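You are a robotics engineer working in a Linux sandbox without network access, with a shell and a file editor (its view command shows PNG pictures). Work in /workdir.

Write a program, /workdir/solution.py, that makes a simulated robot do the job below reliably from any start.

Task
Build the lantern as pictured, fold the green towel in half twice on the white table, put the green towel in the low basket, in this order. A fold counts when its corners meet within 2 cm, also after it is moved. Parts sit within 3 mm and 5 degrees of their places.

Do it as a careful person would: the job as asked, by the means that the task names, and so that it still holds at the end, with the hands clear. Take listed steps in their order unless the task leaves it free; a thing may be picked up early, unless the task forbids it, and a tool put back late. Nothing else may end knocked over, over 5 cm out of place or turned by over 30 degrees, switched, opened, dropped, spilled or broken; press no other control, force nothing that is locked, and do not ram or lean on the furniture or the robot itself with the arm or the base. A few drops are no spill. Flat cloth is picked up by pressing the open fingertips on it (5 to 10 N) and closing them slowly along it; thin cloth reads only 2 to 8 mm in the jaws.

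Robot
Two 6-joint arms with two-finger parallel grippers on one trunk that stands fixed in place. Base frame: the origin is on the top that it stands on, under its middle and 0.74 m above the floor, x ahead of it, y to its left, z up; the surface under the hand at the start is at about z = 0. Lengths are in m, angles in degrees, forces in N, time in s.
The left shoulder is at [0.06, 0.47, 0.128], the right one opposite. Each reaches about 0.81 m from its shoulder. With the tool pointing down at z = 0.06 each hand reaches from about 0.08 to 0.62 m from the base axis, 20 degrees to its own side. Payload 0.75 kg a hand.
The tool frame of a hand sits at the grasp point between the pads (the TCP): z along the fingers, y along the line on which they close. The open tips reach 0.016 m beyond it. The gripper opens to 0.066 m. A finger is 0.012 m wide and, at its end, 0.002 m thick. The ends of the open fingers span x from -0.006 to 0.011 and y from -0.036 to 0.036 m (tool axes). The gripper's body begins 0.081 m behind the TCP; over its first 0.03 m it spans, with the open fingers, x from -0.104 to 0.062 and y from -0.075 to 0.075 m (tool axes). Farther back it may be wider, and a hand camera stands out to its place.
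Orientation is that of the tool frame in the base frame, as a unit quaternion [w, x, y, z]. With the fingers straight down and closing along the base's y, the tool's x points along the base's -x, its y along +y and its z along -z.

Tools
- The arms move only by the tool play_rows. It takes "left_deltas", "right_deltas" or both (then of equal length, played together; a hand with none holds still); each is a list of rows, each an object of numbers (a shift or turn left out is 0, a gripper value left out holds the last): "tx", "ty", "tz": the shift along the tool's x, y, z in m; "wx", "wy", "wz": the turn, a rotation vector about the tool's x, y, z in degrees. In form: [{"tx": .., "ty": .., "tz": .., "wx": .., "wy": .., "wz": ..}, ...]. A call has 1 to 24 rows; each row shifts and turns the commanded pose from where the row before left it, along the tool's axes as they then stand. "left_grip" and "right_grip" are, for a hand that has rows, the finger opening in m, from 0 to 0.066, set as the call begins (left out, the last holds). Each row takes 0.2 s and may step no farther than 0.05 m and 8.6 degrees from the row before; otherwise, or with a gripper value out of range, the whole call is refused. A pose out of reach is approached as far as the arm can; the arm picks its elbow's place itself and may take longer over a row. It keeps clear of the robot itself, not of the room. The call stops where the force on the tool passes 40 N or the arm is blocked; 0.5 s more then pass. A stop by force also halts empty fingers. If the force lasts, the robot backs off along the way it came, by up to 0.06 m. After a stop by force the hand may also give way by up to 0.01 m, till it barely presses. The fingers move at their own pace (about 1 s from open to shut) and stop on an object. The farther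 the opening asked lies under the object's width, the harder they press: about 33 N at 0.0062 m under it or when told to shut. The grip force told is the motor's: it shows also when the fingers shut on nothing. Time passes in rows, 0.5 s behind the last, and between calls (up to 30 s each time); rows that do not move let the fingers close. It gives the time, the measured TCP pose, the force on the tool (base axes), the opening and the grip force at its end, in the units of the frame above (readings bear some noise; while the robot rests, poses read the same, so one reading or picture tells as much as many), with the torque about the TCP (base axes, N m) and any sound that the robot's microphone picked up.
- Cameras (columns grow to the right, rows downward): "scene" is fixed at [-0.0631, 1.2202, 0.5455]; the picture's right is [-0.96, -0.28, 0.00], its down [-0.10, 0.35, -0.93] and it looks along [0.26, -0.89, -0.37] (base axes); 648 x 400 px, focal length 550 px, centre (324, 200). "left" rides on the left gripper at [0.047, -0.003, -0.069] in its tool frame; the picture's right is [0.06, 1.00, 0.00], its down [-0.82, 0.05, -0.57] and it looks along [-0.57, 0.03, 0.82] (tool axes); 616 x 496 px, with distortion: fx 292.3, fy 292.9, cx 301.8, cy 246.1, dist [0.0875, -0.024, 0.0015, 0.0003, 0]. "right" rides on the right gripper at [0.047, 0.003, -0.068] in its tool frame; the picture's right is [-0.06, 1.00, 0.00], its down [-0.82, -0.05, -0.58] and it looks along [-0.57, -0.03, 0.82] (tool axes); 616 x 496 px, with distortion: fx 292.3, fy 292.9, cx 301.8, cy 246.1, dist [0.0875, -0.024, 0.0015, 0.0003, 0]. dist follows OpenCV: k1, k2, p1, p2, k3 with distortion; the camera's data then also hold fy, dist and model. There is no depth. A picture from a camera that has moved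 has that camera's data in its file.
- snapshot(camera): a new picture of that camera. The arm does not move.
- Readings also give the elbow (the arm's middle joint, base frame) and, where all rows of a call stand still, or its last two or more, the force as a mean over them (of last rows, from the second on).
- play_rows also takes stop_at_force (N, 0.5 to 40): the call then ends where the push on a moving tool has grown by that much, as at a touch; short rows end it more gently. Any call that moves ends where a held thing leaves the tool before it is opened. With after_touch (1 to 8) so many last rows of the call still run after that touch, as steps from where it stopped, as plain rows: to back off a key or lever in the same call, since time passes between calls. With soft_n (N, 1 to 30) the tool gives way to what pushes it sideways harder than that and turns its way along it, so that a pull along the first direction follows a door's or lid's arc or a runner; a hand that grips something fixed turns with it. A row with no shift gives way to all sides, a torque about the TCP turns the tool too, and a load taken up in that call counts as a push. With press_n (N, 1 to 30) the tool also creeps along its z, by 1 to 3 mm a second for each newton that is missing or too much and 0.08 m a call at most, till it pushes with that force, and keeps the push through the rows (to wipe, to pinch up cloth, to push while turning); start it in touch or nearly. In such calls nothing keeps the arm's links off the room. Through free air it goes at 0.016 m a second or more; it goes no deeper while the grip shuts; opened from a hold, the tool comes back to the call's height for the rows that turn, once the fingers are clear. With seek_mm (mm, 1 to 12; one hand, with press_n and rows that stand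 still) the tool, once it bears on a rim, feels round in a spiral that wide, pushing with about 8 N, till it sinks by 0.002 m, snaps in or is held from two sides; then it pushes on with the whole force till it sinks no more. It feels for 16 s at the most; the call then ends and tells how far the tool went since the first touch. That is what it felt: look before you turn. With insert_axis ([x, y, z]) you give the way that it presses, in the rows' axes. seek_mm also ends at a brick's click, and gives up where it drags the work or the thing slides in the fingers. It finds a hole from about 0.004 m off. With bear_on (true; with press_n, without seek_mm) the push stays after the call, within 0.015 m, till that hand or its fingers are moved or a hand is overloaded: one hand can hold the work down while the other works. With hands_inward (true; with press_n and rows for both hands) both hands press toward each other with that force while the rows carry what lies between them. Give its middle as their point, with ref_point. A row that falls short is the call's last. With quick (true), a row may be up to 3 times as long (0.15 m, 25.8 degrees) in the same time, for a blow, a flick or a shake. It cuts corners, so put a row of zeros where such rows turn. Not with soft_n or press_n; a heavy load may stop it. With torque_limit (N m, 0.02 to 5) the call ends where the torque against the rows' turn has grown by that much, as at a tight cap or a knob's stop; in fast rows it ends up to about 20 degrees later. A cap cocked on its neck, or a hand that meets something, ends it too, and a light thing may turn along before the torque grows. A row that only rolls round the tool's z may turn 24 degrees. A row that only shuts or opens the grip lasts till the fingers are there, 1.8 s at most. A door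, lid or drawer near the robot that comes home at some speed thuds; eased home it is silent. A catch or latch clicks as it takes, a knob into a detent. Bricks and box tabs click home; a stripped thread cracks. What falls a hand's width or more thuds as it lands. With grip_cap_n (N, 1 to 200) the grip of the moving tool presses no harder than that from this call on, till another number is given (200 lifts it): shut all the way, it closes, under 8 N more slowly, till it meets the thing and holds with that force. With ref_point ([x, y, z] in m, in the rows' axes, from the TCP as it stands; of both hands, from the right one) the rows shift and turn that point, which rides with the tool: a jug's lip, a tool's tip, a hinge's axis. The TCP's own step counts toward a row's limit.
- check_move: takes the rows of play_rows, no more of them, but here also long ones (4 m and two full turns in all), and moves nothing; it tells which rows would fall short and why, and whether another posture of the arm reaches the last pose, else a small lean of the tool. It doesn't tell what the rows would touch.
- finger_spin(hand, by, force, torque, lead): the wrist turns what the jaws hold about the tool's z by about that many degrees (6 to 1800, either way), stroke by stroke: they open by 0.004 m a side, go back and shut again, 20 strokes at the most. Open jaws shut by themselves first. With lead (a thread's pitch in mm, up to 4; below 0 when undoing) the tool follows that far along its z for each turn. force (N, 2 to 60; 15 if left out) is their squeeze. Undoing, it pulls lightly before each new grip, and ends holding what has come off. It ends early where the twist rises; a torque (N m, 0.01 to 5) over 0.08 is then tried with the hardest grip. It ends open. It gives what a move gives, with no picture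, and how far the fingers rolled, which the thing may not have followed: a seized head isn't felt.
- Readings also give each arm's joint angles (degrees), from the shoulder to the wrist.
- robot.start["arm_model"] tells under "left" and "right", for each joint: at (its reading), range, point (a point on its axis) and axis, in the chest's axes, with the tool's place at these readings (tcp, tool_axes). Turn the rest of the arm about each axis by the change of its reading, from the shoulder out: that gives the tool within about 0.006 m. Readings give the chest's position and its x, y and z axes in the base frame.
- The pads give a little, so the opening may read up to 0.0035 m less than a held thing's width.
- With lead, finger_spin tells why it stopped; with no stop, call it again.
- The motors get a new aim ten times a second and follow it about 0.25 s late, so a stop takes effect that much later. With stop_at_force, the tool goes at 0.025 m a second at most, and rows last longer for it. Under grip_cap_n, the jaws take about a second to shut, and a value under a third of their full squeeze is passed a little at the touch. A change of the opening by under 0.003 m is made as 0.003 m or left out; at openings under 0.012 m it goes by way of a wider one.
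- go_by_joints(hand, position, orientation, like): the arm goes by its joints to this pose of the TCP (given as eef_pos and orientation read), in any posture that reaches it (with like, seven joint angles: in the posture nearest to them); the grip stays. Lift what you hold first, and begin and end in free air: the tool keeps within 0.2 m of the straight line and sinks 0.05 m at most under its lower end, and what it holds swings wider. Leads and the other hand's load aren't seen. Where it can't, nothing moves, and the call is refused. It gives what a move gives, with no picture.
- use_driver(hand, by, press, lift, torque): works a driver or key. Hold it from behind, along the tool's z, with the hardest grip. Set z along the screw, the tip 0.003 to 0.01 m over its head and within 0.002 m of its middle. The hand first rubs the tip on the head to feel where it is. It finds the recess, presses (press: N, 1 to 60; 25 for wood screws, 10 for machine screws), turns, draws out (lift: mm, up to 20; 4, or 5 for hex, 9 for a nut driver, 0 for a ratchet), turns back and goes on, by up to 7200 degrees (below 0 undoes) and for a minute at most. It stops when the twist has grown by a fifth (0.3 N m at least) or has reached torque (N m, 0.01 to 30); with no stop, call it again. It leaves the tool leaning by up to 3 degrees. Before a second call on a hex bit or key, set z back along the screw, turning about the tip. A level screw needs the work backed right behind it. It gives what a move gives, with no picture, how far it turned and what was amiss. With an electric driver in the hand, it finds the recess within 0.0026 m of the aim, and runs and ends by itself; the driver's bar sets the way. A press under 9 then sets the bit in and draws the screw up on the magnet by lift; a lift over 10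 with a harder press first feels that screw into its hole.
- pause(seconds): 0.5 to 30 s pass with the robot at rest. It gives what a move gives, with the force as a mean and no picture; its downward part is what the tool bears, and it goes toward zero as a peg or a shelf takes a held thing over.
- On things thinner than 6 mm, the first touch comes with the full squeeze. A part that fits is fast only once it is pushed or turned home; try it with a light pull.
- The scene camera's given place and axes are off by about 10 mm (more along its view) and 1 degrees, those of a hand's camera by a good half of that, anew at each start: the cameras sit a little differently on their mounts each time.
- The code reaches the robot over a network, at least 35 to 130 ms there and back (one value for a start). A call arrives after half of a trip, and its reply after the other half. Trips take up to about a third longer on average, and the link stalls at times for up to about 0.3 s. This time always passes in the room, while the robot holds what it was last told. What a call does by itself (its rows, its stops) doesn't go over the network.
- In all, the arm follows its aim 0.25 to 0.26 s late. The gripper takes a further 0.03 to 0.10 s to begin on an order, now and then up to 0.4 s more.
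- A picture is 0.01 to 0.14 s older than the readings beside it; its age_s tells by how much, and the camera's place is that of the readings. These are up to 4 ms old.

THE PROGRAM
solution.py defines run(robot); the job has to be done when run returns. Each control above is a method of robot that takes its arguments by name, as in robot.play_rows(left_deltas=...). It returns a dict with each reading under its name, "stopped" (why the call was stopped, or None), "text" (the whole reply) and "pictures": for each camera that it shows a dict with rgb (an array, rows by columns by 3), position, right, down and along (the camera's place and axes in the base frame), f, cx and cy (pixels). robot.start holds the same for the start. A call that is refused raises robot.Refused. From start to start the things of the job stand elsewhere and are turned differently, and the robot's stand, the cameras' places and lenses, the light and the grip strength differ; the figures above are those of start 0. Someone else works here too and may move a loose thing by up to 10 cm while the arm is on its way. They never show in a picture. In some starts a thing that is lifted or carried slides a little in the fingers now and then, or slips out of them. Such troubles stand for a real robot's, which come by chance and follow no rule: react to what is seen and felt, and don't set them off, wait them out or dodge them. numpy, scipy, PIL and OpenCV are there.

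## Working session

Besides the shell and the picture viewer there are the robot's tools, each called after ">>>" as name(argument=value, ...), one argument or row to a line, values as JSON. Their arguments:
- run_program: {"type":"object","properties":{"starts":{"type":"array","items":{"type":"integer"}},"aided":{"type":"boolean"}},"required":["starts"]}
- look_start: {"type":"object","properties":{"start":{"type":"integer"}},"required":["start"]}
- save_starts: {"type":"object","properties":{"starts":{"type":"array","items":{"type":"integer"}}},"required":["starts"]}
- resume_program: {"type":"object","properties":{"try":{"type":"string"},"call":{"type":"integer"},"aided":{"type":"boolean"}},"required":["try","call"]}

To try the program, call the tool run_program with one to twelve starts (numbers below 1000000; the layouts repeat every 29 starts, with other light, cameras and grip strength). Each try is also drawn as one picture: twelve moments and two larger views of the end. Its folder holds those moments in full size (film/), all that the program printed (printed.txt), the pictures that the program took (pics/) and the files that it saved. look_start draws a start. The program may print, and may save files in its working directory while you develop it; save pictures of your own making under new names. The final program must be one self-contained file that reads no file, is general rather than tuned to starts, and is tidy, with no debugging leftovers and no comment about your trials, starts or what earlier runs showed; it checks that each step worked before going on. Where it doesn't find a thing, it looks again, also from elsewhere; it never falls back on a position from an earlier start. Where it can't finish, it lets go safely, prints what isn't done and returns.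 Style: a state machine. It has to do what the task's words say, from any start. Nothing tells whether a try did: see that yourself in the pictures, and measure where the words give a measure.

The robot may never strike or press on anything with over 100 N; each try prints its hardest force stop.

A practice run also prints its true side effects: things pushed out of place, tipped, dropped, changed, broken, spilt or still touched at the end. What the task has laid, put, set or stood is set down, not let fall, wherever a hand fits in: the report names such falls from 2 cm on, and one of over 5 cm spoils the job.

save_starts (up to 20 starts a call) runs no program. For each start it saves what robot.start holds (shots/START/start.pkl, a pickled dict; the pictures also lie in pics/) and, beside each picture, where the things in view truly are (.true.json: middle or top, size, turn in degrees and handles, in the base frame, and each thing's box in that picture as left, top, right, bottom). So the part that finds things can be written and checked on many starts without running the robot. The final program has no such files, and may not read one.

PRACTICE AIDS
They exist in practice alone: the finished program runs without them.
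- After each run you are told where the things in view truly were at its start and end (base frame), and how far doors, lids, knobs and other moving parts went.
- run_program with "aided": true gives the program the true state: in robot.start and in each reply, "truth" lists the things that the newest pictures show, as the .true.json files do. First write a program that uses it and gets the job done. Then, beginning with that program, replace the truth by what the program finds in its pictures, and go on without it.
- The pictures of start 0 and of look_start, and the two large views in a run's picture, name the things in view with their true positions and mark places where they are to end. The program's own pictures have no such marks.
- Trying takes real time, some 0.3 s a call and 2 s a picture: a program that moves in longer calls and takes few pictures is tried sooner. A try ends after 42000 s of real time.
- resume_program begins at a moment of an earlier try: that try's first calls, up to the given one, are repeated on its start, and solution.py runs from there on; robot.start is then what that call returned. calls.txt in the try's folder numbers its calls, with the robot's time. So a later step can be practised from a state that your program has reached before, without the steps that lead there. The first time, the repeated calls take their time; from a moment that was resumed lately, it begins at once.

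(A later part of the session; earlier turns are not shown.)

```bash
cd /workdir && for r in runs/151* runs/126* runs/120* runs/115*; do echo -n "${r: -3} "; awk '/^pick band/{y=$3; l=$4; p=$0; b=1} /^pick [^b]/{b=0} b&&/^gripped/{printf "y%d l%d w%s; ",y,l,$2}' $r/notes.txt; echo; done | awk '{printf "%s | ",$0} NR%3==0{print ""}'; grep -n "BAND\b" src/40_parts.py | head; tail -8 runs/151_start271/notes.txt
```

```text
266 y-48 l-10 w64.3;  | 267 y6 l-10 w65.1;  | 268 y-23 l-10 w65.1;  | 
269 y-21 l-10 w62.8; y-17 l-10 w65.0;  | 270 y-43 l-10 w61.9; y-40 l-10 w64.8;  | 271  | 
272 y-4 l-10 w63.4; y-1 l-10 w64.7; y-7 l-10 w64.6;  | 273 y-96 l-10 w64.0; y-93 l-10 w64.0; y-40 l-10 w61.4; y-37 l-10 w64.0; y-54 l-10 w65.1;  | 274 y-24 l-10 w64.5;  | 
275 y-38 l-10 w61.4; y-35 l-10 w61.6; y-32 l-10 w61.4; y-28 l-10 w61.2; y-24 l-10 w64.2; y-31 l-10 w61.2; y-27 l-10 w61.9; y-23 l-10 w64.2; y-30 l-10 w61.4;  | 276 y-21 l-10 w65.3;  | 277 y-37 l-10 w64.8;  | 
253 y-30 l-10 w62.9; y-26 l-10 w64.6;  | 254 y-22 l-10 w63.6; y-18 l-10 w65.5;  | 255 y-20 l-10 w64.7;  | 
256 y-12 l-10 w65.1;  | 257 y-34 l-10 w65.0;  | 259 y-72 l-10 w65.1; y-75 l-10 w64.6;  | 
260 y-34 l-10 w65.0;  | 261 y-89 l-10 w62.9; y-28 l-10 w65.1;  | 262 y-29 l-10 w65.0;  | 
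263 y-23 l-10 w63.2; y-20 l-10 w64.0; y-26 l-10 w63.2; y-22 l-10 w64.4;  | 264 y-26 l-10 w64.8;  | 265 y-91 l-10 w64.5;  | 
240 y-55 l-10 w65.0;  | 241  | 243 y-7 l-10 w62.8; y-3 l-10 w65.1;  | 
244 y-96 l-15 w64.0; y-103 l-10 w64.0; y-40 l-10 w62.8; y-37 l-10 w64.0; y-74 l-10 w64.0; y-51 l-10 w64.4;  | 245 y-21 l-10 w63.5; y-17 l-10 w61.0; y-24 l-10 w65.0;  | 246 y-34 l-10 w64.0; y-31 l-10 w65.1;  | 
247 y-31 l-10 w64.1; y-28 l-10 w65.0;  | 248 y-31 l-10 w64.6;  | 249 y-41 l-10 w65.1;  | 
250 y4 l0 w65.3;  | 252 y-18 l-10 w65.0;  | 258 y2 l-10 w65.3;  | 
230 y-68 l-10 w65.0;  | 231  | 232 y-86 l-10 w65.1;  | 
233 y-30 l-10 w65.3;  | 234 y-23 l-10 w61.4; y-20 l-10 w63.7; y-26 l-10 w63.7; y-22 l-10 w61.1; y-39 l-10 w64.6;  | 235 y-26 l-10 w64.8;  | 
236 y-87 l-10 w63.7; y-84 l-10 w64.5;  | 237 y-44 l-10 w63.6; y-91 l-10 w65.2;  | 238 y-89 l-10 w63.7; y-27 l-10 w64.0; y-24 l-10 w64.8;  | 
239 y-20 l-10 w65.3;  | 242 y-148 l-20 w65.1;  | 251 y30 l-10 w65.1; y28 l-10 w65.1;  | 
50:BAND = Shape("band", BROWN, [(35, 0), (35, 16)], [(35, 0), (35, 16), (-31.7, 0), (-31.7, 16)], [(31.7, 0)])
53:PARTS = (FOOT, CUP, TEALIGHT, GLASS, BAND, CROWN)
# 59
TROUBLE the band has been moved
== put_back call 190 real 325
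== pick_part call 193 real 328
# 60
# 61
TROUBLE the band has been moved
== end put_back call 199 real 338
```

```bash
cd /workdir && wc -l src/* && cat src/50_lantern.py
```

```text
   110 src/10_geometry.py
   159 src/20_camera.py
   249 src/30_arm.py
   305 src/40_parts.py
   492 src/50_lantern.py
   199 src/60_cloth.py
   558 src/70_towel.py
   182 src/90_job.py
  2254 total


# ---------------------------------------------------------------- building the lantern

SEAT = {FOOT: 0.0, CUP: 0.024, TEALIGHT: 0.0287, GLASS: 0.024, BAND: 0.024, CROWN: 0.088}    # above the table
MOUTH = {FOOT: 0.0, CUP: 0.030, TEALIGHT: 0.038, GLASS: 0.030, BAND: 0.094, CROWN: 0.094}   # where it enters
# Where the fingertips take each part: how far ahead of them its axis is, their height on it and its width there.
# The band is wider than the jaws open, so it is taken by a chord.
GRIP = {FOOT: (0.0, 0.025, 0.055), CUP: (0.0, 0.008, 0.045), TEALIGHT: (0.0, 0.010, 0.038),
        GLASS: (0.0, 0.050, 0.062), BAND: (0.019, 0.003, 0.065), CROWN: (0.0, 0.008, 0.064)}
BAND_SQUEEZE = 0.0626                                      # a harder grip would shoot it out of the jaws
CLEAR_HEIGHT = 0.135

# Looks over the left arm's side of the table: bearing, reach, height, yaw from the bearing, lean.
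SURVEY = [(-35, 0.33, 0.23, 0, 15), (-65, 0.33, 0.23, 0, 10), (-75, 0.17, 0.22, -15, -3), (-35, 0.16, 0.22, 0, -3),
          (5, 0.17, 0.22, 10, -3), (0, 0.33, 0.23, 0, 15), (-5, 0.36, 0.21, -75, 10), (-25, 0.44, 0.20, -110, 5),
          (-55, 0.42, 0.20, 80, 10), (-65, 0.30, 0.19, 60, 20)]
SURVEY_AGAIN = [(-45, 0.42, 0.2, 20, 10), (-20, 0.42, 0.2, 0, 10), (5, 0.42, 0.2, 10, 10), (25, 0.28, 0.22, 0, 5),
                (-15, 0.25, 0.2, 30, 0), (-55, 0.24, 0.2, -30, 0), (-70, 0.38, 0.2, -50, 5), (-80, 0.26, 0.2, -45, 5),
                (-40, 0.30, 0.2, 150, 0), (-60, 0.44, 0.2, 0, 5)]


def hand_hull(opening):
    """Points on the outside of the hand, tool frame."""
    half = opening / 2 / MM
    fingers = [(x + (x - 2.5) * share * 1.3, side * (half + 3 + 19 * share), 16 - 44 * share)
               for x in (-6, 2.5, 11) for side in (1, -1) for share in (0, 0.25, 0.5, 1, 1.5)]
    body = [(x, y, -81) for x in (-35, 0, 35) for y in (-75, -40, 0, 40, 75)]
    ends = [(x, y, z) for x, z in ((-104, -81), (-70, -81), (45, -52), (66, -62)) for y in (-25, 0, 25)]
    return np.array(fingers + body + ends) * MM


def clearance(points, posts):
    """Least distance of points from upright posts (x, y, radius, height)."""
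    aside = np.linalg.norm(points[:, None, :2] - posts[:, :2], axis=2) - posts[:, 2]
    above = points[:, 2:] - posts[:, 3]
    return np.where((aside > 0) & (above > 0), np.hypot(aside, above), np.maximum(aside, above)).min()


def is_lying(part):
    return part.tilt() > 45


class Lantern:
    """The left arm's work: it finds the parts and fits them together one by one."""

    def __init__(self, rig):
        self.rig, self.arm = rig, rig.left
        self.places = {}                   # where each loose part, and the foot, stands
        self.fitted = []                   # parts that sit on the foot
        self.views, self.ground = [], None
        self.held = None                   # pose of the part in the hand, tool frame
        self.taken_at = None               # the hand's pose when it took that part
        self.width, self.lean, self.tries = 0.0, 0.0, 0
        self.tilt = np.eye(3)              # of the part in turn, if it lies askew or on its side
        self.stood_at = None               # where that part last stood upright on the table
        self.foot_lost = self.part_lost = False

    def stack(self, foot=None):
        foot = self.places[FOOT] if foot is None else foot
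        return {shape: Pose(foot + UP * SEAT[shape]) for shape in [FOOT] + self.fitted}

    def standing(self, but=None):
        things = {**{shape: Pose(place) for shape, place in self.places.items()}, **self.stack()}
        return {shape: pose for shape, pose in things.items() if shape is not but}

    def look_around(self, stations):
        views = []
        for bearing, reach, height, yaw, lean in stations:
            place = at_height(self.arm.shoulder + direction(bearing) * reach, height)
            self.arm.travel(Pose(place, hand_axes(bearing + yaw, lean)), CLEAR_HEIGHT, OPEN)
            views.append(self.arm.look())
        return views

    def sightings_in(self, views, slack):
        for view in views:
            view.place()
        found = [sight(view, shape, Pose(place), self.standing(but=shape), slack, least=0.72)
                 for view in views for shape, place in self.places.items()]
        return [s for s in found if s and s.extent > 0.4 and colour_fits(s)]

    def survey(self):
        """Finds all parts and calibrates the left arm on them."""
        views = self.look_around(SURVEY)
        self.arm.get_to_know_camera(views)
        for slack, stations in ((0.06, []), (0.015, []), (0.015, SURVEY_AGAIN)):
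            views += self.look_around(stations)
            for view in views:
                view.place()
            sightings = agreed([s for view in views for s in spot_parts(view, PARTS, slack)], 1.2 * slack)
            if len(sightings) < 6:
                raise Trouble("hardly any of the lantern's parts are in sight")
            self.places = calibrate([self.arm], sightings, {})
            if slack < 0.05 and len(self.places) == len(PARTS):
                self.views = views
                return
        raise Trouble("some of the lantern's parts are not in sight")

    def calibrate_other_arm(self, arm):
        """The right arm looks at the same parts, so that both arms agree on where things are."""
        nearest = sorted(self.places.values(), key=lambda place: place[1])
        views = []
        for i, (bearing, reach, height, twist) in enumerate([(55, 0.33, 0.25, 0), (70, 0.45, 0.17, -35), (62, 0.56, 0.24, 35),
                                                             (50, 0.52, 0.27, -30), (72, 0.55, 0.16, 30), (65, 0.42, 0.30, 0),
                                                             (72, 0.37, 0.17, 30)]):
            place = at_height(arm.shoulder + direction(bearing) * reach, height)
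            pose = arm.viewpoint(place, nearest[i % 3], twist)
            if arm.reaches(pose):
                arm.go(pose, OPEN)
                views.append(arm.look())
        arm.get_to_know_camera(views)
        for view in views:
            view.place()
        sightings = [s for view in views for s in spot_parts(view, PARTS, 0.08)]
        sightings = [s for s in sightings if length(s.pose.p - self.places[s.shape]) < 0.11]
        if len(sightings) < 3:
            raise Trouble("the right hand does not see the lantern's parts")
        calibrate([arm], sightings, self.places)
        sightings = self.sightings_in(self.views + views, 0.01)
        self.places.update(calibrate([self.arm, arm], sightings, {}))
        for view in self.views:
            view.place()
        self.ground = Ground(self.views, self.places, self.arm.shoulder)

    def gripping(self, shape, part, yaw, lean):
        """The hand's pose when it holds a part that has this pose; yaw and lean count as if the part stood upright."""
        ahead, height, _ = GRIP[shape]
        height += 0.004 * np.sin(np.radians(abs(lean)))
        return part.shifted(-UP * 0.007 * is_lying(part)) * tips_at(UP * height - direction(yaw) * ahead, hand_axes(yaw, lean))

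    def opening_for(self, shape):
        return min(OPEN, GRIP[shape][2] + 0.012)

    def rated_ways(self, shape, part, yaws, leans, headroom=0.06):
        """The yaws and leans at which the hand can take a part that has this pose, rated by their ease and the room round it."""
        posts = [(*pose.p[:2], other.radius, pose.p[2] + other.height) for other, pose in self.standing(but=shape).items()
                 if length((pose.p - part.p)[:2]) > 0.015]
        base = self.arm.shoulder[:2]
        posts = np.array(posts + [(*base, 0.11, 0.012), (*base, 0.06, 0.2), (0, 0, 0.05, 0.5)])
        hull, bearing = hand_hull(self.opening_for(shape)), self.arm.bearing(part.p)
        ways = []
        for lean in leans:
            for yaw in yaws:
                pose = self.gripping(shape, part, yaw, lean)
                joints = [self.arm.joints_for(p, margin=5) for p in (pose, pose.shifted(UP * headroom))]
                if all(q is not None and q[2] > 36 for q in joints):
                    points = pose.outward(hull)
                    room = min(clearance(points, posts), 0.02) + min(self.ground.chart.lookup(self.ground.room, points).min(), 0.01)
                    awkward = 0.7 * abs(lean + 10) if shape is BAND else (0.5 if lean < 0 else 0.2) * abs(lean)
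                    ways.append((room / MM - awkward - 0.04 * abs(wrapped(yaw - bearing)), yaw, lean))
        return ways

    def best_way(self, shape, part, leans, headroom=0.06):
        widest = 160 if shape is BAND else 130
        yaws = self.arm.bearing(part.p) + np.arange(-widest, widest, 10) + 3.7 * self.tries % 10
        ways = self.rated_ways(shape, part, yaws, leans, headroom)
        if not ways:
            raise Trouble(f"the {shape.name} is out of reach")
        return max(ways)[1:]

    def way_to_lying(self, shape, part):
        """The end of a lying part that is to be its foot, and the yaw and lean that let the hand stand it up."""
        ways = []
        for end in (part, Pose(part.outward(UP * shape.height), tipped(-part.R[:, 2]))):
            for side, lean in np.ndindex(2, 4):
                yaw, lean = heading(end.R[:, 2]) + 180 * side, (40 + 5 * lean) * (1 - 2 * side)
                if self.rated_ways(shape, Pose(self.stood_at), self.arm.bearing(self.stood_at) + np.arange(-120, 121, 20), [lean]):
                    remote = length(end.p - self.stood_at) / 0.008         # a thing topples away from where it stood
                    ways += [(merit - remote, *way, end) for merit, *way in self.rated_ways(shape, end, [yaw], [lean])]
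        if not ways:
            raise Trouble(f"the {shape.name} lies out of reach")
        return max(ways, key=lambda way: way[0])[1:]

    def find_foot(self, view, slack, in_hand=None):
        """Sights the foot under the parts that sit on it; a large slack searches the table round about."""
        def others(foot):
            things = {**self.standing(), **self.stack(foot), **(in_hand or {})}
            return {shape: pose for shape, pose in things.items() if shape is not FOOT}

        place = self.places[FOOT]
        if slack > 0.02:
            place = search_table(view, FOOT, Pose(place), others(place), slack).p
        found = sight(view, FOOT, Pose(place), others(place), min(slack, 0.012), least=0.75)
        if found and found.extent > 0.2 and abs(found.pose.p[2]) < 0.006:
            self.places[FOOT], self.foot_lost = found.pose.p, False
            note("foot", found.pose.p / MM, found)
            return True
        return False

    def find_loose(self, view, shape):
        """Searches the table round the part's last place, away from the other parts."""
        others = self.standing(but=shape)
        found = sight(view, shape, search_table(view, shape, Pose(self.places[shape]), {}, 0.12), others, 0.006, least=0.55)
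        if not found or found.extent < 0.5 or abs(found.pose.p[2]) > shape.doubt or not colour_fits(found):
            return False
        if any(length((found.at_level(0) - pose.p)[:2]) < 0.8 * (shape.radius + other.radius) for other, pose in others.items()):
            return False
        self.places[shape] = found.at_level(0)
        return True

    def look_for(self, shape):
        """Looks for a part that is not where it was: from near by, then from all over."""
        arm, was = self.arm, self.places[shape]
        stations = sorted(SURVEY + SURVEY_AGAIN, key=lambda s: length(
            (arm.shoulder + direction(s[0]) * s[1] + direction(s[0] + s[3]) * 0.08 - was)[:2]))
        self.tilt, self.part_lost = np.eye(3), False
        for station in stations:
            view, = self.look_around([station])
            found = [s for s in spot_parts(view, PARTS, max(0.012, shape.doubt)) if s.shape is shape]
            if found:
                self.places[shape] = found[0].at_level(0)
            if self.find_foot(view, 0.12) if shape is FOOT else found or self.find_loose(view, shape):
                return
            lying = shape is GLASS and spot_lying(view, shape)
            if lying:
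                self.places[shape], self.tilt = lying.p, lying.R
                note("lying", lying.p / MM, heading(lying.R[:, 2]))
                return
        self.part_lost = True
        raise Trouble(f"the {shape.name} is not in sight")

    def carry(self, shape, goal):
        """Takes the held part to a pose: round the other things rather than over them, and no higher than it takes."""
        arm, things, hull = self.arm, self.standing(but=shape), hand_hull(self.arm.opening)
        start, end = (at_height((pose * self.held).p, 0) for pose in (arm.target, goal))
        ways = []
        for aside in (0.0, 0.04, -0.04, 0.08, -0.08, 0.12, -0.12):
            bend = np.cross(UP, unit(end - start)) * aside
            way = np.vstack([np.linspace(start, (start + end) / 2 + bend, 10), np.linspace((start + end) / 2 + bend, end, 10)])
            gaps = {other: np.linalg.norm(way[:, :2] - pose.p[:2], axis=1).min() for other, pose in things.items()}
            height = max([0.02] + [things[other].p[2] + other.height for other in things if gaps[other] < 0.17]) + 0.022 + GRIP[shape][1]
            free = min([0.01] + [gaps[other] - other.radius - shape.radius for other in self.places if other not in (shape, FOOT)])
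            poses = [arm.target.toward(goal, share).shifted(bend * (1 - abs(2 * share - 1))) for share in (0.25, 0.5, 0.75)]
            room = min(0.025, *(self.ground.chart.lookup(self.ground.room, pose.outward(hull)).min() for pose in poses))
            middle = arm.above(poses[1], height)
            if not aside or arm.reaches(middle):
                ways.append((free + room - 0.15 * abs(aside), height, [middle] if aside else []))
        _, height, stops = max(ways, key=lambda way: way[0])
        for pose in stops + [goal]:
            arm.travel(pose, height)

    def site(self):
        """Where to build: a spot with room round it, in easy reach and well away from the towel."""
        spots = self.ground.chart.points().reshape(-1, 3)
        reach = np.linalg.norm(spots[:, :2] - self.arm.shoulder[:2], axis=1)
        gaps = np.min([np.linalg.norm(spots - place, axis=1) - shape.radius
                       for shape, place in self.places.items() if shape is not FOOT], axis=0) - FOOT.radius
        room = self.ground.room.ravel()
        merit = (2 * np.minimum(gaps, 0.045) + np.minimum(spots[:, 1] - self.ground.towel_side, 0.29) + np.minimum(room, 0.12)
                 - 0.3 * np.maximum(np.abs(reach - 0.32) - 0.05, 0))
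        staying = np.linalg.norm(spots - self.places[FOOT], axis=1) < 0.005
        usable = (gaps > 0.015) & (room > 0.07) & (self.ground.bare_room.ravel() > 0.03) & (0.2 < reach) & (reach < 0.45)
        return spots[np.where(staying, merit + 0.015, np.where(usable, merit, -1)).argmax()]

    def pick(self, shape):
        arm, part = self.arm, Pose(self.places[shape], self.tilt)
        level, askew = part.p[2] if part.p[2] > 0.01 else 0.0, part.tilt() > 1
        self.tries += 1
        if is_lying(part):
            yaw, self.lean, part = self.way_to_lying(shape, part)
            over = UP * (shape.radius + 0.015)
        else:
            yaw, self.lean = self.best_way(shape, part, range(-20, 36, 5))
            over = part.R[:, 2] * (shape.height - GRIP[shape][1] + 0.004)
        back = -direction(yaw) * (0.005 if shape is BAND else 0.0)       # the band is nudged into the jaws
        lookout = self.gripping(shape, part.shifted(over), yaw, self.lean) * Pose([0.012, 0, -0.045])
        arm.travel(lookout, CLEAR_HEIGHT, self.opening_for(shape))
        for slack in (0.012, 0.003):
            found = sight(arm.look(), shape, part, self.standing(but=shape), slack, lean=4 if askew else 0.3, least=0.55)
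            if not found:
                self.look_for(shape)
                raise Trouble(f"the {shape.name} has been moved")
            ray = found.pose.p - found.view.camera.p
            place = found.pose.p + ray * (np.clip(found.pose.p[2], level - 0.002, level + 0.004) - found.pose.p[2]) / ray[2]
            part = Pose(place, tipped(found.pose.R[:, 2] * [1, 1, not is_lying(part)]) if askew else part.R)
            hover = self.gripping(shape, part.shifted(over + back), yaw, self.lean)
            note("pick", shape.name, yaw, self.lean, place / MM, found)
            for attempt in range(6):
                miss = (hover.outward(TIPS) - arm.tips) @ about_z(yaw)
                if length(miss) < 0.002 and abs(miss[1]) < max(0.0005, (self.opening_for(shape) - GRIP[shape][2]) / 5):
                    break
                arm.play(arm.ease_down(hover, 0.005))
                if slack > 0.01:
                    break
        self.places[shape], self.tilt = place, part.R
        self.stood_at = self.stood_at if level else place
        grip = self.gripping(shape, part, yaw, self.lean)
        arm.move(grip.shifted(back), grip.shifted(-1.4 * back), step=0.003, free=False)
        for attempt in range(3):
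            high = arm.tips[2] - grip.outward(TIPS)[2]
            if abs(high) < 0.001:
                break
            if high > 0.005:
                raise Trouble(f"a finger has come down on the {shape.name}")
            arm.move(arm.target.shifted(-UP * high), step=0.001, free=False)
        if shape is BAND:
            place = self.places[BAND] = at_height(arm.tips + direction(yaw) * GRIP[BAND][0], place[2])
        arm.hold_still(5, grip=BAND_SQUEEZE if shape is BAND else 0)
        self.held, self.taken_at, self.width = arm.pose.inverse() * Pose(place, part.R), arm.target, arm.opening
        note("gripped", arm.opening / MM, (arm.pose.p - arm.target.p) / MM, arm.force)
        if abs(arm.opening - GRIP[shape][2]) > (0.0008 if shape is BAND else 0.005):
            raise Trouble(f"the fingers have missed the {shape.name}")
        arm.move(arm.target.shifted(unit(over) * 0.04), step=0.01)
        self.measure_held(shape, arm.look(), 0.005, 4 if askew else 1.5)

    def is_holding(self):
        least = BAND_SQUEEZE + 0.0006 if self.width > BAND_SQUEEZE + 0.0015 else max(0.03, self.width - 0.003)
        return self.held is not None and least < self.arm.opening < self.width + 0.002

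    def measure_held(self, shape, view, slack=0.004, lean=1.5):
        found = sight(view, shape, view.tool * self.held, self.standing(but=shape), slack, lean, least=0.5)
        if not found or not self.is_holding():
            raise Trouble(f"the {shape.name} is not held as it should be")
        self.held = view.tool.inverse() * found.pose
        note("held", self.held.p / MM, found.pose.R[:2, 2] * 57.3, found, self.arm.opening / MM)

    def measure_seat(self, shape, view, slack):
        """The lantern's axis at table level, from the outlines of the foot and the glass; None if neither shows."""
        in_hand = {shape: view.tool * self.held}
        seen = self.find_foot(view, slack, in_hand)
        found = [self.places[FOOT]] if seen else []
        foot, things = self.places[FOOT], {**self.standing(), **in_hand}
        glass = GLASS in self.fitted and sight(view, GLASS, things.pop(GLASS), things, least=0.6)
        if glass and glass.extent > 0.2:
            ray = glass.pose.outward(UP * GLASS.height) - view.camera.p
            rim = view.camera.p + ray * (foot[2] + SEAT[GLASS] + GLASS.height - view.camera.p[2]) / ray[2]
            note("glass", rim / MM, glass)
            if length((rim - foot)[:2]) < 0.004:
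                found.append(at_height(rim, foot[2]))
        return np.mean(found, axis=0) if found else None

    def upright(self, yaw):
        """The hand's axes that have the held part upright."""
        R = hand_axes(yaw, self.lean)
        return turned(np.degrees(np.cross(R @ self.held.R[:, 2], UP))) @ R

    def holding_at(self, place, R):
        return Pose(place - R @ self.held.p, R)

    def let_go(self, shape):
        arm = self.arm
        start = arm.target.shifted(UP * np.clip(arm.pose.p[2] - arm.target.p[2], 0.0, 0.01))
        if length(start.p - arm.target.p) > 0.001:
            arm.move(start.shifted(-UP * 0.0005), free=False)
        for attempt in range(3):
            arm.hold_still(3, grip=self.opening_for(shape))
            if arm.opening > self.opening_for(shape) - (0.0005 if shape is BAND else 0.003):
                break
            arm.hold_still(2, grip=arm.opening - 0.005)        # the gripper ignores an order that changes too little
        self.held = None
        away = -unit(at_height(start.R[:, 2] - start.R[:, 0], 0))
        if shape is BAND:
            start = start.shifted(away * 0.025 + UP * 0.002)
        arm.move(start, start.shifted(UP * 0.02), start.shifted(UP * 0.05 + away * 0.001 * max(self.lean, 0)), step=0.006)

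    def put_back(self, shape):
        """Frees the hand; a part that it still holds goes back where it was taken."""
        arm = self.arm
        arm.hold_still(1)
        if self.is_holding() and length(arm.target.p - self.taken_at.p) > 0.003:
            self.carry(shape, self.taken_at.shifted(UP * 0.02))
            arm.move(self.taken_at, step=0.004, free=False)
        self.let_go(shape)

    def set_down(self, shape, place):
        arm = self.arm
        R = self.upright(self.best_way(shape, Pose(place), [self.lean])[0])
        self.carry(shape, self.holding_at(place + UP * 0.02, R))
        self.measure_held(shape, arm.look())
        arm.move(self.holding_at(place - UP * 0.003, R), step=0.003, free=False)
        self.places[shape], self.tilt = at_height((arm.pose * self.held).p, 0), np.eye(3)
        self.let_go(shape)

    def lookouts(self, shape, view):
        """Poses near that of the view from which the foot should show beside the held part, the best first."""
        rated = []
        for shift in Chart((-0.12, -0.12), (0.13, 0.13), 0.06).points(0.05).reshape(-1, 3):
            pose = view.tool.shifted(shift)
            if self.arm.reaches(pose) and self.ground.chart.lookup(self.ground.room, pose.p[None]) > 0.08:
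                things = {**self.stack(self.places[FOOT] - shift), shape: view.tool * self.held}
                outline = Outline(view, FOOT, things.pop(FOOT), things)
                shown = view.shows(outline.pixels).sum() if len(outline.pixels) else 0
                rated.append((shown / outline.whole - 1.5 * length(shift), pose))
        return [pose for _, pose in sorted(rated, key=lambda entry: -entry[0])[:4]]

    def carry_to_lantern(self, shape):
        """Brings the held part over the lantern, also if that has been moved; gives the hand's yaw and the axis."""
        arm = self.arm
        top = max(SEAT[other] + other.height for other in self.stack())
        for attempt in range(3):
            foot = self.places[FOOT]
            yaw, _ = self.best_way(shape, Pose(foot + UP * SEAT[shape]), [self.lean], top + 0.03 - SEAT[shape])
            self.carry(shape, self.holding_at(foot + UP * (top + 0.02), self.upright(yaw)))
            view = arm.look()
            self.measure_held(shape, view)
            if self.find_foot(view, 0.012, {shape: view.tool * self.held}):
                return yaw, self.places[FOOT]
            for lookout in self.lookouts(shape, view):
                arm.go(lookout)
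                view = arm.look()
                if self.find_foot(view, 0.12, {shape: view.tool * self.held}):
                    break
            else:
                break
            if length(self.places[FOOT] - foot) < 0.01:
                return yaw, self.places[FOOT]
        self.foot_lost = True
        raise Trouble("the foot is not where it was")

    def fit(self, shape):
        """Pecks at the seat, in a widening search, till the part goes in; then lowers it home."""
        arm = self.arm
        yaw, axis = self.carry_to_lantern(shape)
        hover = max(MOUTH[shape] + 0.004, *(SEAT[other] + other.height for other in self.stack()))
        hover += 0.016 if shape is TEALIGHT else 0.0           # any lower, its outline mingles with the cup's
        nudge = np.zeros(3)

        def height():
            return (arm.pose * self.held).p[2] - axis[2]

        for attempt in range(12):
            R = self.upright(yaw)
            arm.play(arm.ease_down(self.holding_at(axis + nudge + UP * hover, R), 0.005))
            view = arm.look()
            self.measure_held(shape, view)
            nudge = 0.5 * nudge - 0.6 * at_height((arm.pose * self.held).p - axis, 0)
            measured = self.measure_seat(shape, view, 0.003)
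            axis = axis if measured is None else measured
            aim = axis + nudge + direction(137.5 * attempt) * 0.0008 * np.sqrt(max(0, attempt - 1))
            arm.play(arm.ease_down(self.holding_at(aim + UP * (MOUTH[shape] - 0.005), R), 0.010), free=False)
            note("peck", ((arm.pose * self.held).p - axis - UP * MOUTH[shape]) / MM, arm.force)
            if height() > MOUTH[shape] - 0.002:
                continue
            for depth in (0.004, 0.007):
                arm.move(self.holding_at(aim + UP * (SEAT[shape] - depth), R), step=0.003, free=False)
                note("down", ((arm.pose * self.held).p - axis - UP * SEAT[shape]) / MM, arm.force, arm.opening / MM)
                if height() > SEAT[shape] - depth + 0.0015:
                    break
            else:
                self.foot_lost = True
                raise Trouble(f"the {shape.name} meets no seat")
            if not self.is_holding():
                raise Trouble(f"the {shape.name} has slipped")
            if height() < SEAT[shape] + 0.0015:
                self.let_go(shape)
                return
        raise Trouble(f"the {shape.name} does not go in")

    def band_shows(self, view):
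        """Whether the lower end of the glass, seen from the side, is covered by something dark."""
        foot = self.places[FOOT]
        spokes = np.array([direction(heading(view.camera.p - foot) + angle) for angle in range(-50, 51, 5)])
        band, glass = (np.median([sample(view.light, view.project(foot + spokes * radius + UP * (SEAT[BAND] + z)))[:, 0] for z in heights])
                       for radius, heights in ((BAND.radius, (0.012, 0.014)), (GLASS.radius, (0.024, 0.03))))
        note("band", band * 100, glass * 100)
        return band < 0.5 * glass

    def is_seated(self, shape):
        """Looks whether the part sits in its place; one that lies askew on the lantern is noted as loose there."""
        arm = self.arm
        for turn in (None, 0, 50, -50):
            if turn is not None:
                yaw = arm.bearing(self.places[FOOT]) + turn
                back, height = (0.11, 0.09) if shape is BAND else (0.05, 0.15)
                pose = arm.viewpoint(self.places[FOOT] - direction(yaw) * back + UP * height, self.places[FOOT] + UP * SEAT[shape])
                if not arm.reaches(pose, pose.shifted(UP * 0.06)):
                    continue
                arm.travel(pose, CLEAR_HEIGHT)
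            elif shape is BAND:
                continue
            view = arm.look()
            if not self.find_foot(view, 0.006, {shape: Pose(self.places[FOOT] + UP * SEAT[shape])}):
                continue
            if shape is BAND:
                return self.band_shows(view)
            seat = self.places[FOOT] + UP * SEAT[shape]
            askew = (Pose(seat + UP * 0.005 + direction(angle) * 0.003, tipped(UP - direction(angle) * 0.25)) for angle in range(0, 360, 45))
            found = (sight(view, shape, Pose(seat), self.standing(but=shape), 0.004, lean=3, least=0.65)
                     or clearest(sight(view, shape, guess, self.standing(but=shape), 0.004, lean=5, least=0.75) for guess in askew))
            note("after", found and (found.pose.p - seat) / MM, found and found.pose.tilt(), found)
            if found and found.extent > 0.3 and found.pose.p[2] > seat[2] - 0.003 and (shape is GLASS or colour_fits(found)):
                if length((found.pose.p - seat)[:2]) < 0.004 and found.pose.p[2] < seat[2] + 0.0025 and found.pose.tilt() < 4:
                    return True
                if turn is not None:
                    self.places[shape], self.tilt = found.pose.p, tipped(found.pose.R[:, 2])
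                    return False
        return False

    def accept(self, shape):
        self.fitted.append(shape)
        self.tilt = np.eye(3)
        del self.places[shape]
```

```bash
cd /workdir && cat src/40_parts.py; cat mk.sh; ls dev
```

```text
# ---------------------------------------------------------------- finding the lantern's parts

class Shape:
    """A part as a solid of revolution. Walls and rims are (radius, height) in mm; a negative radius faces inward."""

    def __init__(self, name, colour, outer, rims, inner=((0, 0),), glossy=False):
        self.name, self.colour, self.rims, self.glossy = name, np.array(colour), np.array(rims) * MM, glossy
        outer, inner = np.array(outer) * MM, np.array(inner) * MM
        self.radius, self.height = outer.max(0)
        self.doubt = 0.00033 / self.radius         # how much too high or low it may seem to stand
        self.levels = np.unique(np.r_[np.arange(0, self.height, MM), outer[:, 1], inner[:, 1]])
        self.outer, self.inner = (np.interp(self.levels, wall[:, 1], wall[:, 0]) for wall in (outer, inner))

    def met_at(self, eye, points):
        """How far along the way from the eye to each point the solid is first met; infinite where it is not."""
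        rays = points - eye
        share = (self.levels - eye[2]) / rays[:, 2:]
        radius = np.hypot(eye[0] + rays[:, :1] * share, eye[1] + rays[:, 1:2] * share)
        return np.where((self.inner <= radius) & (radius <= self.outer) & (share > 0), share, np.inf).min(1)

    def silhouette(self, eye):
        """Points on the outline as seen from the eye, with the directions along it and away from the solid."""
        spokes = np.array([direction(angle) for angle in range(0, 360, 4)])
        points = [spokes * abs(radius) + UP * height for radius, height in self.rims]
        away = [spokes * np.sign(radius) for radius, _ in self.rims]
        along = [np.cross(UP, spokes)] * len(self.rims)
        if self.height > 2 * self.radius and length(eye[:2]) > self.radius:
            heights = np.arange(0.003, self.height - 0.002, 0.0025)[:, None]
            for side in (1, -1):
                spoke = direction(heading(eye) + side * np.degrees(np.arccos(self.radius / length(eye[:2]))))
                points.append(spoke * self.radius + UP * heights)
                away.append(spoke + 0 * heights)
                along.append(UP + 0 * heights)
        points, along, away = map(np.vstack, (points, along, away))
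        free = np.isinf(self.met_at(eye, points + away * 0.0002))
        keep = free | (self is TEALIGHT)           # its wax also stands out against its own metal side
        return points[keep], along[keep], away[keep], free[keep]


# Colours are red, green, blue and coolness; the last tells wax and bright brass from the white table.
TABLE_COLOUR, BROWN = np.array([0.85, 0.85, 0.85, 1.0]), (0.08, 0.04, 0.02, 0.3)
FOOT = Shape("foot", BROWN, [(44, 0), (44, 5.5), (30, 14), (30, 17), (37, 21), (37, 24), (27.6, 24.1), (27.6, 30)],
             [(44, 0), (44, 5.5), (37, 24), (27.6, 30)], [(0, 24), (23.2, 24.1)])
CUP = Shape("cup", (1.0, 0.55, 0.4, 0.22), [(22.5, 0), (22.5, 14)], [(22.5, 0), (22.5, 14)], [(0, 4), (19.7, 4.1)],
            glossy=True)
TEALIGHT = Shape("tealight", (1.0, 0.95, 0.85, 0.6), [(18.4, 0), (18.4, 16.6)], [(18.4, 16.6)])
GLASS = Shape("glass", (0.32, 0.12, 0.06, 0.3), [(31, 0), (31, 70)], [(31, 0), (31, 70)], glossy=True)
BAND = Shape("band", BROWN, [(35, 0), (35, 16)], [(35, 0), (35, 16), (-31.7, 0), (-31.7, 16)], [(31.7, 0)])
CROWN = Shape("crown", BROWN, [(27.3, 0), (27.3, 5.9), (32, 6), (32, 16.6), (21.5, 25)],
              [(27.3, 0), (32, 6), (32, 16.6), (21.5, 25)], [(13, 0)])
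PARTS = (FOOT, CUP, TEALIGHT, GLASS, BAND, CROWN)


class Outline:
    """The edges that a part should show in a view, and the colour in which each stands out from what is behind it."""

    def __init__(self, view, shape, pose, others, close=False):
        points, along, away, free = shape.silhouette(pose.inward(view.camera.p))
        behind, nearest = np.tile(TABLE_COLOUR, (len(points), 1)), np.full(len(points), np.inf)
        for other, place in others.items():
            met = other.met_at(place.inward(view.camera.p), place.inward(pose.outward(points + away * MM)))
            behind[met < nearest], nearest = other.colour, np.minimum(met, nearest)
        step = (behind - shape.colour) / (np.minimum(behind, shape.colour) + 0.06) * (free | np.isinf(nearest))[:, None]
        pixels, ahead, beside = (view.project(pose.outward(points + 0.0001 * shift)) for shift in (0, along, away))
        normals = unit(ahead - pixels)[:, ::-1] * [1, -1]
        normals *= np.sign(((beside - pixels) * normals).sum(1, keepdims=True))
        if close and shape is TEALIGHT:            # brightness gives a finer edge, but may rise or fall there
            outside, inside = (sample(view.light, pixels + side * 2.5 * normals)[:, 1] for side in (1, -1))
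            clear = np.abs(outside - inside) > 0.12 * inside
            step[clear] = np.outer(np.sign(outside - inside), [0, 0.6, 0, 0])[clear]
        strongest = np.eye(4)[np.abs(step).argmax(1)]
        keep = (nearest > 1) & (np.abs(step).max(1) > 0.3)
        self.whole = len(points)
        self.points, self.pixels, self.normals = points[keep], pixels[keep], normals[keep]
        self.mix, self.strength = (strongest * np.sign(step))[keep], np.abs(step).max(1)[keep]


class Sighting:
    """A part's outline fitted to a picture."""

    def __init__(self, view, shape, pose, match, extent):
        self.view, self.shape, self.pose = view, shape, pose
        self.match = match                 # share of the visible outline that lies on edges
        self.extent = extent               # share of the whole outline that does
        self.in_camera = view.camera.inverse() * pose

    def at_level(self, z):
        """The part's place if it stands on this level; its distance is what a picture tells least well."""
        ray = self.pose.outward(UP * self.shape.height / 2) - self.view.camera.p
        return self.pose.p + ray * (z - self.pose.p[2]) / ray[2]


def best_shift(view, shape, guess, others, shifts, pitch):
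    """The guess moved by that one of the shifts at which the outline matches the picture best."""
    outline = Outline(view, shape, guess, others)
    every = slice(None, None, len(outline.points) // 45 + 1)
    normals, mix = outline.normals[every], outline.mix[every]
    pixels = view.project(guess.outward(outline.points[every]) + shifts[:, None])
    reach = max(2.5, 0.8 * pitch * view.focal[0] / length(guess.p - view.camera.p))
    outside, inside = ((sample(view.channels, pixels + side * reach * normals) * mix).sum(2) for side in (1, -1))
    step = np.log((np.abs(outside) + 0.04) / (np.abs(inside) + 0.04)) * mix.sum(1) / np.log1p(outline.strength[every])
    shown = view.shows(pixels)
    return guess.shifted(shifts[((np.clip(step, -0.7, 0.7) * shown).sum(1) / (shown.sum(1) + 6)).argmax()])


def search_table(view, shape, guess, others, slack):
    if len(Outline(view, shape, guess, others).points) < 14:
        return guess
    return best_shift(view, shape, guess, others, Chart((-slack, -slack), (slack, slack), 0.003).points().reshape(-1, 3), 0.003)


def search_near(view, shape, guess, others, slack):
    ray = guess.p - view.camera.p
    pixel = length(ray) / view.focal[0]
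    across = unit(np.cross(ray, view.camera.R[:, 1]))
    aside = np.linspace(-slack, slack, min(2 * int(slack / pixel / 2.5) + 3, 41))
    deeper = np.linspace(-1.5 * slack, 1.5 * slack, 2 * int(slack / pixel * shape.radius / length(ray) / 2) + 3)
    grid = np.stack(np.meshgrid(aside, aside, deeper), -1).reshape(-1, 3)
    shifts = grid @ np.array([across, np.cross(across, unit(ray)), unit(ray)])
    return best_shift(view, shape, guess, others, shifts, aside[1] - aside[0])


def sight(view, shape, guess, others=None, slack=0.0, lean=0.3, least=0.6):
    """Fits a part near a guessed pose that may be off by `slack` and tilted by `lean`; None if it is not there."""
    others = others or {}
    middle = view.camera.inward(guess.p)
    if middle[2] < 0.5 * length(middle) or len(Outline(view, shape, guess, others).points) < 14:
        return None
    start = pose = search_near(view, shape, guess, others, slack) if slack else guess
    prior, change = np.array([1 / 6, 1 / 6, 1 / 6, 1 / lean, 1 / lean]), np.zeros(5)

    def placed(change):
        return start * Pose.of(np.r_[change, 0])

    for reach in (6, 4, 2, 2):
        outline = Outline(view, shape, pose, others, close=reach == 2)
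        if len(outline.points) < 14:
            return None
        found, contrast = find_steps(view.channels, outline.pixels, outline.normals, outline.mix, reach)
        found -= outline.normals * outline.mix[:, 3:]          # a colour spreads by about a pixel
        shown = view.shows(outline.pixels) & view.shows(found)
        good = shown & (contrast > (0.008 if shape.glossy else 0.04) * outline.strength)

        def gaps(change):
            return ((view.project(placed(change).outward(outline.points)) - found) * outline.normals).sum(1)

        misfit = gaps(change)
        slopes = np.stack([(gaps(change + 0.01 * axis) - misfit) / 0.01 for axis in np.eye(5)], 1)
        step = np.zeros(5)
        for scale in (reach, reach / 2, reach / 3, reach / 4):
            weights = good / (1 + ((misfit + slopes @ step) / scale) ** 2)
            step = -np.linalg.solve(slopes.T * weights @ slopes + np.diag(prior ** 2),
                                    slopes.T @ (weights * misfit) + prior ** 2 * change)
        change = change + step
        pose = placed(change)
    hits = (good & (np.abs(gaps(change)) < 0.6 + 0.0003 * view.focal[0] / middle[2])).sum()
    if hits < 14 or hits < least * shown.sum():
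        return None
    return Sighting(view, shape, pose, hits / shown.sum(), hits / outline.whole)


def is_warm(light):
    return light[..., 0] > 1.6 * light[..., 2] + 0.004


def colour_fits(sighting):
    """Whether the picture has the part's colour where the fitted part is, and not where it is open."""
    view, shape, pose = sighting.view, sighting.shape, sighting.pose
    points = np.array([direction(angle) * share * shape.radius + UP * shape.height * 0.8
                       for share in np.linspace(0.1, 0.95, 12) for angle in range(0, 360, 20)])
    pixels = view.project(pose.outward(points))
    shown = view.shows(pixels)
    solid = np.isfinite(shape.met_at(pose.inward(view.camera.p), points))[shown]
    light = sample(view.light, pixels)[shown]
    if solid.sum() < 12:
        return False
    red, green, blue = np.median(light[solid], axis=0)
    if shape is TEALIGHT:
        return red > 0.2 and 0.55 * red < blue < red and np.std(light[:, 1]) < 0.3 * green
    if shape is GLASS:                     # much of it may only mirror the room
        return np.mean((light[:, 0] > 0.13) & (light[:, 0] > 2.5 * light[:, 1])) > 0.2
    if np.mean(is_warm(light) == solid) < 0.8:
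        return False
    if shape is CUP:
        return green > 0.035 and green > 5 * blue and red < 2.7 * green
    return red < 0.17


def patches(view, shapes):
    """For each patch in the view that has the colour and size of one of these parts: the part and where its middle would be."""
    chart = Chart(view.camera.p - 0.6, view.camera.p + 0.6, 0.003)
    image, valid = view.from_above(chart, 0.015)
    red, blue = image[..., 0], image[..., 2]
    warm = cv2.morphologyEx(np.uint8(is_warm(image) & valid), cv2.MORPH_CLOSE, disc(2))
    bright = blurred(red, 1.5)
    waxy = (blurred(blue, 1.0) < 0.88 * blurred(red, 1.0)) & (blue > 0.65 * red) & (blue > 0.25)
    pale = np.uint8((waxy | (bright > 1.08 * cv2.morphologyEx(bright, cv2.MORPH_OPEN, disc(11)) + 0.03) & (blue > 0.4)) & valid)
    for mask, kinds in ((warm, set(shapes) - {TEALIGHT}), (cv2.erode(pale, disc(3)), set(shapes) & {TEALIGHT})):
        for contour in cv2.findContours(mask, cv2.RETR_EXTERNAL, cv2.CHAIN_APPROX_NONE)[0]:
            (column, row), radius = cv2.minEnclosingCircle(contour)
            ray = at_height(chart.place([row, column]), 0.015) - view.camera.p
            yield {shape: view.camera.p + ray * (shape.height / 2 - view.camera.p[2]) / ray[2] for shape in kinds
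                   if (0.2 if shape is TEALIGHT else 0.6) < radius * chart.step / shape.radius < (3.2 if shape is GLASS else 1.8)}


def clearest(sightings):
    return max(filter(None, sightings), key=lambda s: s.match + 0.2 * s.extent, default=None)


def spot_parts(view, shapes, slack):
    """Sightings of these parts, standing anywhere on the table in the view."""
    sightings = []
    for patch in patches(view, shapes):
        found = [sight(view, shape, Pose(at_height(middle, 0)), slack=0.015 + 0.2 * slack, least=0.72) for shape, middle in patch.items()]
        sightings.append(clearest(s for s in found if s and s.extent > 0.45 and abs(s.pose.p[2]) < slack and colour_fits(s)))
    return list(filter(None, sightings))


def spot_lying(view, shape):
    """The pose of a tall part that lies on its side in the view, or None."""
    found = [sight(view, shape, Pose(at_height(patch[shape], shape.radius) - axis * shape.height / 2, tipped(axis)),
                   slack=0.012, lean=8, least=0.72)
             for patch in patches(view, [shape]) if patch for axis in map(direction, range(0, 180, 15))]
    best = clearest(s for s in found if s and s.extent > 0.6 and abs(s.pose.tilt() - 90) < 8
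                    and abs(s.pose.outward(UP * shape.height / 2)[2] - shape.radius) < 0.012 and colour_fits(s))
    return best and Pose(at_height(best.pose.p, shape.radius), tipped(at_height(best.pose.R[:, 2], 0)))


def agreed(sightings, within):
    """Of the sightings of each part, those that agree best on where it stands."""
    kept = []
    for shape in PARTS:
        own = [s for s in sightings if s.shape is shape]
        groups = [[s for s in own if length(s.pose.p - middle.pose.p) < within] for middle in own]
        kept += max(groups, key=lambda group: sum(s.match * s.extent for s in group), default=[])
    return kept


def calibrate(arms, sightings, known):
    """Fits the arms' errors so that all sightings of a part meet on the table; gives the parts' places."""
    shapes = [shape for shape in PARTS if shape not in known and any(s.shape is shape for s in sightings)]
    views = list({id(s.view): s.view for s in sightings}.values())
    spread = np.tile([3, 3, 3, 3, 3, 3, 2, 2, 2, 0.3, 0.3, 0.3], len(arms))
    middles = np.array([s.in_camera.outward(UP * s.shape.height / 2) for s in sightings])
    ranges = np.linalg.norm(middles, axis=1)
    radii = np.array([s.shape.radius * s.view.focal[0] for s in sightings]) / ranges
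    weights = np.array([min(1.0, s.extent + 0.1) ** 2 for s in sightings])[:, None]

    def unpack(values):
        errors = dict(zip(arms, values[:len(spread)].reshape(-1, 12)))
        places = values[len(spread):-1].reshape(-1, 2) * MM
        return errors, {**known, **{shape: at_height(xy, 0) for shape, xy in zip(shapes, places)}}

    def misfit(values):
        errors, places = unpack(values)
        cameras = {id(v): v.arm.true_pose(v.joints, errors[v.arm]) * v.arm.mount for v in views}
        expected = np.array([cameras[id(s.view)].inward(places[s.shape] + UP * s.shape.height / 2) for s in sightings])
        aside = (unit(expected) - unit(middles)) / 0.003
        size = (np.log(np.linalg.norm(expected, axis=1) / ranges) * radii - values[-1]) / 0.4
        return np.r_[(np.c_[aside, size] * weights).ravel(), values[:len(spread)] / spread, values[-1] / 0.3]

    start = [np.median([s.pose.p[:2] for s in sightings if s.shape is shape], axis=0) / MM for shape in shapes]
    values = np.concatenate([arm.errors for arm in arms] + start + [[0.0]])
    for loss, scale in (("soft_l1", 3.0), ("cauchy", 2.0)):
        fit = least_squares(misfit, values, loss=loss, f_scale=scale, max_nfev=25)
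        values = fit.x
    errors, places = unpack(values)
    for arm in arms:
        arm.errors = errors[arm]
    return places


def is_green(light):
    return (light[..., 1] > 1.22 * light[..., 0]) & (light[..., 1] > 1.08 * light[..., 2]) & (light[..., 1] > 0.04)


class Ground:
    """A map of the table round the parts: where it is bare, and where other things stand."""

    def __init__(self, views, parts, shoulder):
        self.chart = chart = Chart((-0.1, -0.2), (0.8, 0.85), 0.005)
        points = chart.points()
        seen, bare, green = np.zeros((3, *chart.shape))
        for view in views:
            covered = np.zeros((view.height, view.width), np.uint8)
            for shape, place in parts.items():
                hull = [place + direction(angle) * (shape.radius + 0.012) + UP * height
                        for angle in range(0, 360, 20) for height in (0, shape.height)]
                if view.camera.inward(place)[2] > 0.1:
                    cv2.fillConvexPoly(covered, cv2.convexHull(np.int32(view.project(np.array(hull)))), 1)
            pixels = view.project(points)
            light = sample(view.light, pixels)
            valid = view.shows(pixels) & (sample(covered, pixels) == 0) & (np.linalg.norm(points - view.camera.p, axis=2) < 0.62)
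            seen += valid
            bare += valid & (light.min(2) > 0.3) & (light.min(2) > 0.75 * light.max(2))
            green += valid & is_green(light)
        towel = cv2.morphologyEx(np.uint8(green > 0.5 * seen), cv2.MORPH_OPEN, disc(2))
        self.towel_side = points[towel > 0, 1].max(initial=chart.low[1])
        taken = (bare + green < 0.7 * seen) & (cv2.dilate(towel, disc(3)) == 0)
        base = np.linalg.norm(points[..., :2] - shoulder[:2], axis=2) < 0.14
        taken = cv2.morphologyEx(np.uint8(taken & ~base), cv2.MORPH_OPEN, np.ones((2, 2)))
        self.room = (cv2.distanceTransform(1 - taken, cv2.DIST_L2, 5) - cv2.distanceTransform(taken, cv2.DIST_L2, 5)) * chart.step
        self.bare_room = cv2.distanceTransform(np.uint8((seen > 0) & (taken == 0) & ~base), cv2.DIST_L2, 5) * chart.step
#!/bin/bash
# usage: mk.sh [python lines]  builds the practice solution.py from src/*, the practice hooks and the given lines
cd /workdir; (cat src/*.py dev/note.py dev/hooks.py; for x in "$@"; do if [ -f "$x" ]; then cat "$x"; else echo "$x"; fi; done) > solution.py; python3 -c "import ast;ast.parse(open('/workdir/solution.py').read())" && wc -l solution.py
70_orderA.py
90_orderA.py
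all.sh
base0.py
bs.py
cal1.py
cal2.py
cal3.py
cal4.py
cal5.py
cal6.py
carry.py
cloth_lib.py
common.py
cy.py
cyc.py
cyc2.py
cyc3.py
cyc4.py
cyc5.py
cyc6.py
cyc7.py
data.py
e1.py
e10.py
e2.py
e3.py
e4.py
e5.py
e6.py
e7.py
e8.py
e9.py
exp_band.py
exp_cloth1.py
exp_cloth2.py
exp_cloth3.py
exp_cloth4.py
exp_cloth5.py
exp_cloth6.py
exp_cloth7.py
exp_cloth8.py
exp_fine.py
exp_fric.py
exp_l1.py
exp_step.py
exp_tv.py
f1.py
f2.py
f2a.py
f2all.py
f2stat.py
flaps.py
flapx.py
from031.py
gm.py
hooks.py
hs.py
kin0.py
left_behind.py
lib.py
lt.py
m.sh
montage.py
mosaic.py
moved.py
n.sh
note.py
old_60.py
old_70.py
p_band.py
p_ly.py
p_s2.py
p_s3.py
pp.sh
r068.py
relay.py
sc.py
sc1.py
scs.py
show.py
side.py
st.py
t.sh
t_basket.py
t_cal.py
t_cal2.py
t_chart.py
t_cloth.py
t_col.py
t_cup.py
t_lay.py
t_lean.py
t_ledge.py
t_ly.py
t_p2.py
t_parts.py
t_rims.py
t_roll.py
t_survey.py
t_sweep.py
t_tea.py
t_tea2.py
t_weave.py
t_zoom.py
tails.py
tb.py
truth.py
tt.py
tug.py
tugb.py
tw.py
v.py
vc.py
vis0.py
vv.py
vz.py
x.py
x1.py
xb.py
```

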